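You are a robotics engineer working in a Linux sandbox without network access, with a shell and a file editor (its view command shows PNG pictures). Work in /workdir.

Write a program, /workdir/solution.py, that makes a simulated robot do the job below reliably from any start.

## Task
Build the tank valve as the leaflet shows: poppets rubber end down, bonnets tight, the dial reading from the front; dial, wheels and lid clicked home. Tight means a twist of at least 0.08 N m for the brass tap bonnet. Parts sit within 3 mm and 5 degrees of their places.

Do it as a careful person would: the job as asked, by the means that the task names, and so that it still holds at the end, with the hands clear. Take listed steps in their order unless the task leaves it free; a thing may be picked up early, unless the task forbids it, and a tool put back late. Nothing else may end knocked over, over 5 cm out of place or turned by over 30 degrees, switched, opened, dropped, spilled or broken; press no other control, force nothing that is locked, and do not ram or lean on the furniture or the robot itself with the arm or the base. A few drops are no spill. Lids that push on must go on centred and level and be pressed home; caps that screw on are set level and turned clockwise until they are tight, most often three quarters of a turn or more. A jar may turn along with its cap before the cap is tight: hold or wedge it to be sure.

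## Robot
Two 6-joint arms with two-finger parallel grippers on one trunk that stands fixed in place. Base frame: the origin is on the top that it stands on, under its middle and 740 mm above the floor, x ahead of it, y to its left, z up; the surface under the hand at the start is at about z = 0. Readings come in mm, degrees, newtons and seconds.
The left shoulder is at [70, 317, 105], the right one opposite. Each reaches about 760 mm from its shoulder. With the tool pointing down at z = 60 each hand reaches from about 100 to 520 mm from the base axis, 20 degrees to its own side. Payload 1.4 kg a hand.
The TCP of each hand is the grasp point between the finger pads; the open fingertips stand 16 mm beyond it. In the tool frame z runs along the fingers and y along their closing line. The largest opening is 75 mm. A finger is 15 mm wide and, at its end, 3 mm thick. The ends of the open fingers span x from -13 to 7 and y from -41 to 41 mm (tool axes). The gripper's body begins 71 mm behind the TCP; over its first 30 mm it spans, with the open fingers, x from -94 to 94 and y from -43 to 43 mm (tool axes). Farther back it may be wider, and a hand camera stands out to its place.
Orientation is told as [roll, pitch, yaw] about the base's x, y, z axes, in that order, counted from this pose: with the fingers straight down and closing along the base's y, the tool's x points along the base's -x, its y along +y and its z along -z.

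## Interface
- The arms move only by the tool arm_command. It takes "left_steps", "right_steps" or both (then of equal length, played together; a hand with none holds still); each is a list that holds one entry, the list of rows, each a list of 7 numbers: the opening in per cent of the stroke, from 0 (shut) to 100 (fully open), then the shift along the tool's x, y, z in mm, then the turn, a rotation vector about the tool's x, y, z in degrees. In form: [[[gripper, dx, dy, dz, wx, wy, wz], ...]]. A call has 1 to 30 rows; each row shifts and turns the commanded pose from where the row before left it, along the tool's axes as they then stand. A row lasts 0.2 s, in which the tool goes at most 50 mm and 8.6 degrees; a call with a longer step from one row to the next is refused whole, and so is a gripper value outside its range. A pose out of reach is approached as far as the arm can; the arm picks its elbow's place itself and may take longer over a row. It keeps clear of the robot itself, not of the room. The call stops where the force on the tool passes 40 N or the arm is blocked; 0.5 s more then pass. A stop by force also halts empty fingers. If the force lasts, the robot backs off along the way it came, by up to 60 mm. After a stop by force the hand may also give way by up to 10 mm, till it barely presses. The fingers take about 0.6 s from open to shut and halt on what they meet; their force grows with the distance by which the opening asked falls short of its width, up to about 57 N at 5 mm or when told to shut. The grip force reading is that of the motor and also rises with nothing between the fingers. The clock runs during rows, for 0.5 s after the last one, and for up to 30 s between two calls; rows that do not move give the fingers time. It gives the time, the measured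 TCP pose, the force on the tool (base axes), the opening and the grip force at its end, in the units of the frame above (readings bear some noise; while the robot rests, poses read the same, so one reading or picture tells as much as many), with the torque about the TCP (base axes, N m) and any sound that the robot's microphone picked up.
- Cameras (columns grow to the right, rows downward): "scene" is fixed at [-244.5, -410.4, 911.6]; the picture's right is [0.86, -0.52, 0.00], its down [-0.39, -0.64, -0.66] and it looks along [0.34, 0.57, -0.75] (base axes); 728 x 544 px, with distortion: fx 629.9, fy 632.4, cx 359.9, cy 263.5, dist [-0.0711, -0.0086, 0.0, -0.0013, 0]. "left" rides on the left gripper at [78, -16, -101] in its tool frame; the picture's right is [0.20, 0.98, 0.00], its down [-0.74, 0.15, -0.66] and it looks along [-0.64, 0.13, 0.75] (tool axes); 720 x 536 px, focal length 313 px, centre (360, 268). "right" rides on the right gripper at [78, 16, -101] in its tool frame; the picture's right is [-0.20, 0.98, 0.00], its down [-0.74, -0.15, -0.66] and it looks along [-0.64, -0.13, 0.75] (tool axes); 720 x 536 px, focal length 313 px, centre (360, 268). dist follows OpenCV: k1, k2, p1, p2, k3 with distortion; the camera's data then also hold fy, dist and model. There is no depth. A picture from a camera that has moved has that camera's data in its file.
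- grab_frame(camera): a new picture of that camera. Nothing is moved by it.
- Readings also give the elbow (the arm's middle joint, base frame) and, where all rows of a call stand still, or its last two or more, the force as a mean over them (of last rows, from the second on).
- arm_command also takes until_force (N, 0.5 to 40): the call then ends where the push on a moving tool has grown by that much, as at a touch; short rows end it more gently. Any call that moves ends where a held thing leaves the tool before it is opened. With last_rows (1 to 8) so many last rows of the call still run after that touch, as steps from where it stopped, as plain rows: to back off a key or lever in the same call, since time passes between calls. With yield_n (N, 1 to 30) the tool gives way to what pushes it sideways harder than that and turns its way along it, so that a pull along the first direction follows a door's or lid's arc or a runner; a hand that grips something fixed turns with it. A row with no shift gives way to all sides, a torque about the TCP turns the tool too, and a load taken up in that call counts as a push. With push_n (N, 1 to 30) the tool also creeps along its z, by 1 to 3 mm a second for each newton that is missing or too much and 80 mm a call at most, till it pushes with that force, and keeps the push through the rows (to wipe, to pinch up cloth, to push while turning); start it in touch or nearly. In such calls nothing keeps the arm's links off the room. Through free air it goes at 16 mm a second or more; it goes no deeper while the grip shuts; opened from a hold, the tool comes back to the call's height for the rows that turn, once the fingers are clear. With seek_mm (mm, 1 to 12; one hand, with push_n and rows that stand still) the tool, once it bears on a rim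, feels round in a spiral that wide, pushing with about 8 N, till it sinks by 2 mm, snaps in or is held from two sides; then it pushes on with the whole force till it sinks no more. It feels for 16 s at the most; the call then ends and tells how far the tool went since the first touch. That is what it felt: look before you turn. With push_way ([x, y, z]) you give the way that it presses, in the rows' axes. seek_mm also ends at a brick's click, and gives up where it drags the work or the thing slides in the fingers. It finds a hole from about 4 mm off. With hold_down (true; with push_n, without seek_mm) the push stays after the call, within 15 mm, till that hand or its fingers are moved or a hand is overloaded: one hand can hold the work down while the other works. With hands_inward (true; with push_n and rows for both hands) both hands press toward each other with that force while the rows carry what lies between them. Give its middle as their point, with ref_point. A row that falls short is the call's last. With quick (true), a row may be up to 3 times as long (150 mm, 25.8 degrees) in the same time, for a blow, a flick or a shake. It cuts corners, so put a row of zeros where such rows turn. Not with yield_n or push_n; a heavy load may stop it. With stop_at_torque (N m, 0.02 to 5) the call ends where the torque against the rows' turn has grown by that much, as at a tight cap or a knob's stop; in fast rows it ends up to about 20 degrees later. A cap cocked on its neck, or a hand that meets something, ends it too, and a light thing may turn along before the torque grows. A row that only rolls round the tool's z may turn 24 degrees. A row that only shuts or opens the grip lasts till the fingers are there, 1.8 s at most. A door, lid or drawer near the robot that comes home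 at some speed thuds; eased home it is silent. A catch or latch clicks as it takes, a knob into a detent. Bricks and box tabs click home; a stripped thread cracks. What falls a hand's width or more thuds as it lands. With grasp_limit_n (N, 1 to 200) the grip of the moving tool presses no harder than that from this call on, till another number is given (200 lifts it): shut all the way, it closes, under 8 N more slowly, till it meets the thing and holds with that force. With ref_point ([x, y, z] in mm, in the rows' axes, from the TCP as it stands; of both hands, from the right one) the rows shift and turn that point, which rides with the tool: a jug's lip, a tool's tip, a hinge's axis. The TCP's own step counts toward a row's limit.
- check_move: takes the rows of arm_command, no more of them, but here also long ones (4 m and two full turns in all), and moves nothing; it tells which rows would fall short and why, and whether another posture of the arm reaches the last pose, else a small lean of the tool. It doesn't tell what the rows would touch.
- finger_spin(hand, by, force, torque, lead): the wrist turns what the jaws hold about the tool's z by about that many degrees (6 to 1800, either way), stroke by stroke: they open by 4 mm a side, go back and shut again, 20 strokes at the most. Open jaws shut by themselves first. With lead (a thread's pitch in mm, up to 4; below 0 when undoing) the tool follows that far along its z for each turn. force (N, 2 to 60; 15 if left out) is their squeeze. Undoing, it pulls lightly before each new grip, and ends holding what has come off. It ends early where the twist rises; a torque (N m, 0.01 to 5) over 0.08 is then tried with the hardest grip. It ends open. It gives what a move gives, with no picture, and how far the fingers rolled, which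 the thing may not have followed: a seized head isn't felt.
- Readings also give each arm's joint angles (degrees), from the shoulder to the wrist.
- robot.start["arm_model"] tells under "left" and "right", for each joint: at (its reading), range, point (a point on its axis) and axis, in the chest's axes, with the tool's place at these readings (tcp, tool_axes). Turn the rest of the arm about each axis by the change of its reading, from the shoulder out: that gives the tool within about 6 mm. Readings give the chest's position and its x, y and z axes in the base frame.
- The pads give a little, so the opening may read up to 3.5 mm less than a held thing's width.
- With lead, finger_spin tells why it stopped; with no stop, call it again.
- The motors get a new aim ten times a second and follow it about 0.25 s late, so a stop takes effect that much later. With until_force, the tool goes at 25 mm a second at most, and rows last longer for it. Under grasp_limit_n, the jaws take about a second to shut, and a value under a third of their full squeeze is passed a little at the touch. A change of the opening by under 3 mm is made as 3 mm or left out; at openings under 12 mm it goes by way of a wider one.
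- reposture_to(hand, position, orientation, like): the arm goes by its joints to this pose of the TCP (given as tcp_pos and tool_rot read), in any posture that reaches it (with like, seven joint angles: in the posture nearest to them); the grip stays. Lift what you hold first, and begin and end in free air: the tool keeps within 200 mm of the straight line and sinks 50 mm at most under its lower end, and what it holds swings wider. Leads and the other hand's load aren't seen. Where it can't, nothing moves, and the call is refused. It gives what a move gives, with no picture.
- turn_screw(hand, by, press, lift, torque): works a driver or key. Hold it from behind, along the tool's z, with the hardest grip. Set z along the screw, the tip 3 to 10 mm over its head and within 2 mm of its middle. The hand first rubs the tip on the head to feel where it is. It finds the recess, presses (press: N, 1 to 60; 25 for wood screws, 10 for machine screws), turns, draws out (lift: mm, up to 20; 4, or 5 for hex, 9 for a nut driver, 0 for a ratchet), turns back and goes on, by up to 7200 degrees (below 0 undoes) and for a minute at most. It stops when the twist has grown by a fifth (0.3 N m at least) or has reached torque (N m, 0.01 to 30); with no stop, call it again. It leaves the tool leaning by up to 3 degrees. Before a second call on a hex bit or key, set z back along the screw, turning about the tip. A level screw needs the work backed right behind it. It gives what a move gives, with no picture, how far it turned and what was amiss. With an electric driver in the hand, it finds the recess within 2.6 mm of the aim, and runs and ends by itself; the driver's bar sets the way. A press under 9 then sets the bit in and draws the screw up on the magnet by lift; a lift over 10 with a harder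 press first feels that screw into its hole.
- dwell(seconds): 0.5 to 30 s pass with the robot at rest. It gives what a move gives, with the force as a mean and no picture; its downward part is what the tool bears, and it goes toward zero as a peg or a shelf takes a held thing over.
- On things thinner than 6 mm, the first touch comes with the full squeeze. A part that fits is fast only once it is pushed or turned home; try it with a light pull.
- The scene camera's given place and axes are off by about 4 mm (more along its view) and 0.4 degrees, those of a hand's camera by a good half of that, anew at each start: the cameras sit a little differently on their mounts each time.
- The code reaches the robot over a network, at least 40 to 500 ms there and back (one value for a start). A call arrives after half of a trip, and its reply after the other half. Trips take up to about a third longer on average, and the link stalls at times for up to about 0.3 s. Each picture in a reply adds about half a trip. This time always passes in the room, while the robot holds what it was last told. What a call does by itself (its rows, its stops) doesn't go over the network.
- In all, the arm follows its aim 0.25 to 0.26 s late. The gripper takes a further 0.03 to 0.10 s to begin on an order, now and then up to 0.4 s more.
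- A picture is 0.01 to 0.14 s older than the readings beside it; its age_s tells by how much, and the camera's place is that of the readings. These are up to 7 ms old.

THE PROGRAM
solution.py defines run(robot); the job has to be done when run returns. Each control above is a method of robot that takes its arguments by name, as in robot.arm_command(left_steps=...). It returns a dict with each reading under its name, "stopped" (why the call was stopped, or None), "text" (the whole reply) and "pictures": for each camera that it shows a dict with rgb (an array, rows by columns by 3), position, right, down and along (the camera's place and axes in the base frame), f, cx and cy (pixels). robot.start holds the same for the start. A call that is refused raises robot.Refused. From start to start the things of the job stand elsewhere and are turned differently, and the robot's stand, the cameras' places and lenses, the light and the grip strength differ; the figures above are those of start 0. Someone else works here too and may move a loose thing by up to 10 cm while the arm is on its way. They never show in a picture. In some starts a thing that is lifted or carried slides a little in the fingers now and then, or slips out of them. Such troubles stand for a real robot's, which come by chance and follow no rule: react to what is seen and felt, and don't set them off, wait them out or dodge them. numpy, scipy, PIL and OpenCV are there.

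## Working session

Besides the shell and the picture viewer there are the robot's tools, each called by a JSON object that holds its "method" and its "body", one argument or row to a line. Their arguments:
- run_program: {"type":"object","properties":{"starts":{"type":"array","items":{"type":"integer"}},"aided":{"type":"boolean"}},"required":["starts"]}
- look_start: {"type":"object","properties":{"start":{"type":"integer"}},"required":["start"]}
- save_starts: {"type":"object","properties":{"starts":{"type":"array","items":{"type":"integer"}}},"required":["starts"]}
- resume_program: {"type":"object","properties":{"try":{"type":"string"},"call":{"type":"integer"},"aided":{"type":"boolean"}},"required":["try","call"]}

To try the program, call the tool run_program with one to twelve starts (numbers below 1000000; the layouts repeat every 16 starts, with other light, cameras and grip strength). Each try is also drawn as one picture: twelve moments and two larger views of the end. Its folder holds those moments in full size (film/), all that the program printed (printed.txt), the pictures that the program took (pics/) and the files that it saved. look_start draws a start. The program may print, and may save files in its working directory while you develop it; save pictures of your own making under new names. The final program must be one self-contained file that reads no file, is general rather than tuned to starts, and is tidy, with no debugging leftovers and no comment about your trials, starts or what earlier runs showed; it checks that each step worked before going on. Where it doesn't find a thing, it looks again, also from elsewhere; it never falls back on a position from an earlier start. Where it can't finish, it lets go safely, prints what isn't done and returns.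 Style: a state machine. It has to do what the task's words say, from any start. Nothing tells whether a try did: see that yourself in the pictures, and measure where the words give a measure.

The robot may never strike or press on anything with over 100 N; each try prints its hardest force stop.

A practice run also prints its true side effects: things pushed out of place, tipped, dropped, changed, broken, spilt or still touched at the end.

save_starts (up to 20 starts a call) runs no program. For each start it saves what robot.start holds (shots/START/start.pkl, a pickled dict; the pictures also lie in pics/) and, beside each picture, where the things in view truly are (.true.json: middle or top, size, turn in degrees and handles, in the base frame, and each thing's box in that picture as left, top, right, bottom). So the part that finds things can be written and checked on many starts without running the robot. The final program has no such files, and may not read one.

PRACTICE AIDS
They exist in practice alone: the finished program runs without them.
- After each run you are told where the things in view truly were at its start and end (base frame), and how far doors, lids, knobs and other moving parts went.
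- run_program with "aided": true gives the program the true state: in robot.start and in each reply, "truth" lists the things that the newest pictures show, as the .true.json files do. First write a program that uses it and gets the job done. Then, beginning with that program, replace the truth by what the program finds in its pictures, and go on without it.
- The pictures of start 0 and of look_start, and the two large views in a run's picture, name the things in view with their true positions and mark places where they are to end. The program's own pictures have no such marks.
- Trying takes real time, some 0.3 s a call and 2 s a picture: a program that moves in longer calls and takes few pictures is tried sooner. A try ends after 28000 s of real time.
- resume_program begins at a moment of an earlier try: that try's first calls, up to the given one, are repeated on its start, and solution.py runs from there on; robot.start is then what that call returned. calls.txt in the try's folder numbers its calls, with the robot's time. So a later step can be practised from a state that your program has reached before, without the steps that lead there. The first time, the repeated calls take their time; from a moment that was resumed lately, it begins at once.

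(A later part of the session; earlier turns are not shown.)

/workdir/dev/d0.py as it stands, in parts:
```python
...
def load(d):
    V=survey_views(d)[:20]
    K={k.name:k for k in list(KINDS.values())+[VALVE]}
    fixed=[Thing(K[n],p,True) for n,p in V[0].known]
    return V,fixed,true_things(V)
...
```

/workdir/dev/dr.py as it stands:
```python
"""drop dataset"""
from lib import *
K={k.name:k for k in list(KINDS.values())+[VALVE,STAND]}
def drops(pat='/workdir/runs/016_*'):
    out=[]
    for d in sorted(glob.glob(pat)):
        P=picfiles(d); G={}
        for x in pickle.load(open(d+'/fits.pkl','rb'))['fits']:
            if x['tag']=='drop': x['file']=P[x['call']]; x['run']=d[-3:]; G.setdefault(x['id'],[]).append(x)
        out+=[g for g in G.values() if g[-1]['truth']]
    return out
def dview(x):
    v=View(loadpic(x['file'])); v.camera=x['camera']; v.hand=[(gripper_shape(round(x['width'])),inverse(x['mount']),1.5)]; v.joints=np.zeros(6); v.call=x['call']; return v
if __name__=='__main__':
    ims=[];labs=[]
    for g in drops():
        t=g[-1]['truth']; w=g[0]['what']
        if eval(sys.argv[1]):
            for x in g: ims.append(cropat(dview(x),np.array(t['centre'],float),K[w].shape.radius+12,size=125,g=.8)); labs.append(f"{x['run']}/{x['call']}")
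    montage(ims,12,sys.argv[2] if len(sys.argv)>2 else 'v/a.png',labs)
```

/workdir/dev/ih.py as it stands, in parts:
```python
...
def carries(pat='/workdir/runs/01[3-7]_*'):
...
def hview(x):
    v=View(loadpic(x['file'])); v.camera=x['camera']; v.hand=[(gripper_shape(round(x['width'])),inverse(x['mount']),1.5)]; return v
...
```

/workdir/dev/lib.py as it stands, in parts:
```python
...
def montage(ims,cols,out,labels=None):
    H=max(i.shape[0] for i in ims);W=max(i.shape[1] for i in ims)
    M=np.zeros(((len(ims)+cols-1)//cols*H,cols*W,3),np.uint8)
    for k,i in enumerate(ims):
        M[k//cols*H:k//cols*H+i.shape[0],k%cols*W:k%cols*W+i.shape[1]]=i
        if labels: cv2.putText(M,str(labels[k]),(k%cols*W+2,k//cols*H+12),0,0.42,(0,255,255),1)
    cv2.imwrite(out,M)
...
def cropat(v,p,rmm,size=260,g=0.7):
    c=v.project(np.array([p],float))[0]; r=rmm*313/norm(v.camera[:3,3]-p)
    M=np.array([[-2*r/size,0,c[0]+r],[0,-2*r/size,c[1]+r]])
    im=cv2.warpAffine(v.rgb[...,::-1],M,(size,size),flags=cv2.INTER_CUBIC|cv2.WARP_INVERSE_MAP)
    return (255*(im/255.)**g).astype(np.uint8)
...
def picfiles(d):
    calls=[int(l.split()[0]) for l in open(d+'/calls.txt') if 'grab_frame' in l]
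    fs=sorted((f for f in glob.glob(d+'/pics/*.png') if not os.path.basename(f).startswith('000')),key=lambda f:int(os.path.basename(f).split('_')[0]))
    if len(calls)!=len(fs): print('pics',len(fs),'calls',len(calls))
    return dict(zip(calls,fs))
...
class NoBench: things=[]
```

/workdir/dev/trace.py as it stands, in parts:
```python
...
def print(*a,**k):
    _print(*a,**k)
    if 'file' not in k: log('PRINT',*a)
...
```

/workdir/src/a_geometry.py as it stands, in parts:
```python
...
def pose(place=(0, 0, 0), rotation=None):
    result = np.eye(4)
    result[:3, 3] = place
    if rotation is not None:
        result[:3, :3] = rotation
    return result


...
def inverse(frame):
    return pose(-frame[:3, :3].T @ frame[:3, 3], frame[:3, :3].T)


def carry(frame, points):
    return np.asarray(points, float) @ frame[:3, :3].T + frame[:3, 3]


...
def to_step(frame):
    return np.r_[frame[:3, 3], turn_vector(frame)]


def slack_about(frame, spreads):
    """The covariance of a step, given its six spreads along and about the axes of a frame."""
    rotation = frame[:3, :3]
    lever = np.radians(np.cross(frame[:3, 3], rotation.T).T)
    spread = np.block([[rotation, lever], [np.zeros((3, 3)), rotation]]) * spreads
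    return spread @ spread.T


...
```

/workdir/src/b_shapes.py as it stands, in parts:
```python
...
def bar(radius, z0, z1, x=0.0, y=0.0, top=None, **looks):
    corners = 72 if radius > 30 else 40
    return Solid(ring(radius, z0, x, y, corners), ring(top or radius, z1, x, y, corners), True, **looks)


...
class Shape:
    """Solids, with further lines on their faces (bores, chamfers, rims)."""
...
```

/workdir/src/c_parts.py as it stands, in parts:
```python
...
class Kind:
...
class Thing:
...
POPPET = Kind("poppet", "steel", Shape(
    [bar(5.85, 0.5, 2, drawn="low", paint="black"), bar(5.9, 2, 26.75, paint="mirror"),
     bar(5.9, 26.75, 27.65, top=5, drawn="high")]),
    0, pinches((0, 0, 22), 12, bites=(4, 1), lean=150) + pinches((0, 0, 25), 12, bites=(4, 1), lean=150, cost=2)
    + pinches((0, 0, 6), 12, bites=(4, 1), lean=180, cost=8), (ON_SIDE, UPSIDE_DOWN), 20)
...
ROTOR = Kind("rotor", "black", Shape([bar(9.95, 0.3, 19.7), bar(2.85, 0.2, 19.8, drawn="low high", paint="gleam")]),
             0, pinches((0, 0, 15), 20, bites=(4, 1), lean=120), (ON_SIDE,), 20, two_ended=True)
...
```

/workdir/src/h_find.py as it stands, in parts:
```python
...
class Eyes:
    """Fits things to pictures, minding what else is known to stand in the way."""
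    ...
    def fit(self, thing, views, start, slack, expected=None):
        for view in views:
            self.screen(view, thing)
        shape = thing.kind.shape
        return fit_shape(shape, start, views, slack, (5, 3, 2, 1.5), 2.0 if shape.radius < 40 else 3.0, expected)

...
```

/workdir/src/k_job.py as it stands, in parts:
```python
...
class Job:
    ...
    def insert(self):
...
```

View /workdir/v/a.png

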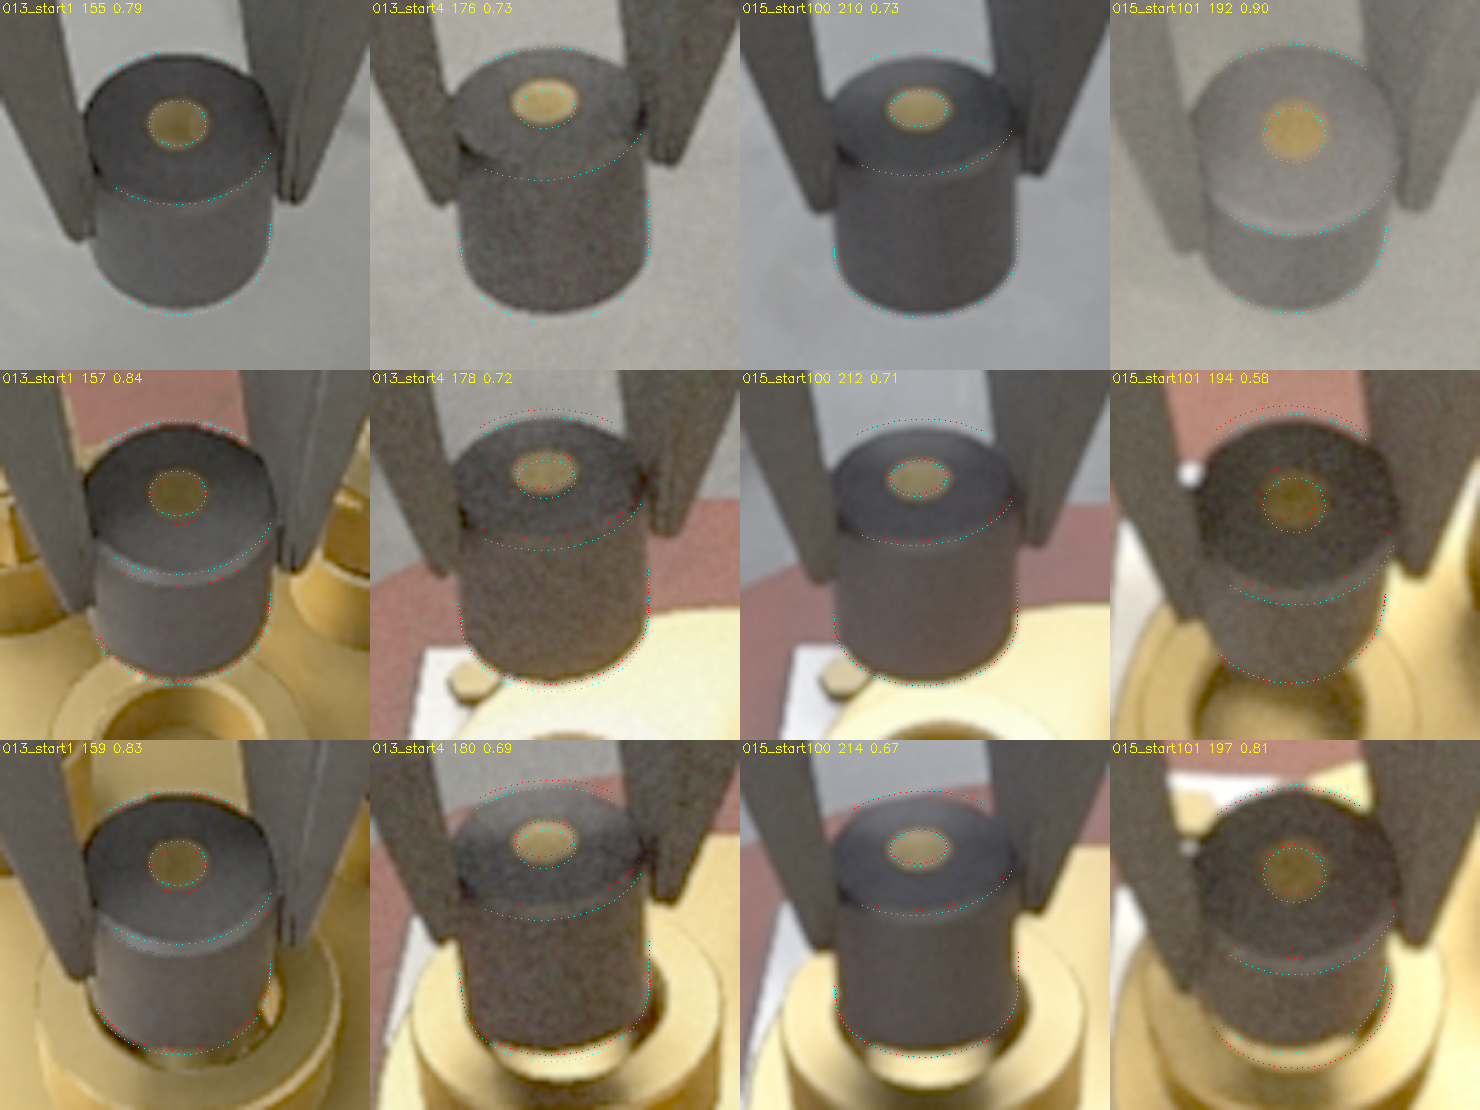

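```bash
cd /workdir && cat > /tmp/q.py <<'E'
import sys; sys.path.insert(0,'dev')
from ih import *
E=Eyes(NoBench())
C=[s for s in carries() if s[0]['kind']=='rotor' and len(s)>1]
V=[[hview(x) for x in s[:3]] for s in C]
def shape(R,c,pin,lo=0.1,hi=19.9,ph=0.1):
    return Shape([bar(R-c,lo,lo+c,top=R,drawn='low'),bar(R,lo+c,hi-c),bar(R,hi-c,hi,top=R-c,drawn='high'),bar(pin,lo-ph,hi+ph,drawn='low high',paint='gleam')])
for name,sh in [('old',ROTOR.shape)]+[(p,shape(*p)) for p in ((10,.9,3.0),(10,.7,3.0),(10,1.1,3.0),(9.9,.9,3.0),(9.8,.9,3.0),(9.9,.9,3.1),(9.9,.9,2.9),(9.9,.8,3,0,20),(9.9,.8,3,0.3,19.7),(9.9,.8,3,0.1,19.9,.4))]:
    kind=Kind('r','black',sh); Q=[];D=[];S=[]
    for s,vs in zip(C,V):
        held=s[0]['held']; ds=[]
        for x,v in zip(s,vs):
            th=Thing(kind,x['tool']@held); spot=inverse(held)@pose((0,0,12))
            f=E.fit(th,[v],th.pose,slack_about(spot,(2,.7,4,1,8,1))); d=to_step(inverse(spot)@inverse(th.pose)@f.pose@spot); Q.append(f.quality); ds.append(d)
        ds=np.array(ds); D.append(ds.mean(0)); S.append(ds-ds.mean(0))
    print(name,'q %.3f'%np.mean(Q),'mean',np.mean(D,0)[[0,2,4]],'between',np.std(D,0)[[0,2,4]],'within',np.vstack(S).std(0)[[0,2,4]])
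E
OMP_NUM_THREADS=1 python3 /tmp/q.py
cat > /tmp/q2.py <<'E'
import sys; sys.path.insert(0,'dev')
from ih import *
from dr import drops,dview
ims=[];labs=[]
for d in sorted(glob.glob('/workdir/runs/01[56]_*')):
    if not os.path.exists(d+'/fits.pkl'): continue
    P=picfiles(d)
    for x in pickle.load(open(d+'/fits.pkl','rb'))['fits']:
        if x['kind']=='poppet' and x['tag'] in('confirm','check'):
            x['file']=P[x['call']]; ims.append(cropat(hview(x),carry(x['pose'],POPPET.shape.middle),19,size=150,g=.8)); labs.append(f"{d[-3:]}/{x['call']} {x['tag'][:4]}")
for g in drops():
    t=g[-1]['truth']
    if g[0]['what']=='poppet':
        x=g[0]; ims.append(cropat(dview(x),np.array(t['centre'],float),19,size=150,g=.8)); labs.append(f"{x['run']}/{x['call']} t{t['tilt']}")
montage(ims,10,'v/a.png',labs)
E
OMP_NUM_THREADS=1 python3 /tmp/q2.py
```

```text
old q 0.842 mean [-1.2   1.65  0.7 ] between [0.64 0.81 1.32] within [0.57 0.7  1.66]
(10, 0.9, 3.0) q 0.904 mean [ 0.69 -1.12 -0.11] between [0.89 1.03 2.15] within [0.26 0.39 0.13]
(10, 0.7, 3.0) q 0.881 mean [ 0.04 -0.19  0.25] between [0.85 0.99 2.07] within [0.36 0.54 0.38]
(10, 1.1, 3.0) q 0.883 mean [ 1.26 -1.96 -0.26] between [0.83 0.96 2.11] within [0.21 0.31 0.16]
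(9.9, 0.9, 3.0) q 0.904 mean [ 1.23 -1.86 -0.3 ] between [0.9  1.04 2.17] within [0.24 0.37 0.16]
(9.8, 0.9, 3.0) q 0.896 mean [ 1.76 -2.6  -0.53] between [0.92 1.06 2.15] within [0.24 0.36 0.15]
(9.9, 0.9, 3.1) q 0.895 mean [ 1.19 -1.79 -0.27] between [0.9  1.04 2.18] within [0.25 0.38 0.15]
(9.9, 0.9, 2.9) q 0.902 mean [ 1.27 -1.91 -0.35] between [0.9  1.04 2.15] within [0.25 0.38 0.17]
(9.9, 0.8, 3, 0, 20) q 0.897 mean [ 0.71 -1.04 -0.4 ] between [0.92 1.08 2.14] within [0.28 0.42 0.25]
(9.9, 0.8, 3, 0.3, 19.7) q 0.894 mean [ 1.33 -2.16  0.3 ] between [0.89 1.02 2.16] within [0.29 0.43 0.21]
(9.9, 0.8, 3, 0.1, 19.9, 0.4) q 0.892 mean [ 0.89 -1.29 -0.39] between [0.91 1.07 2.13] within [0.28 0.42 0.23]
```

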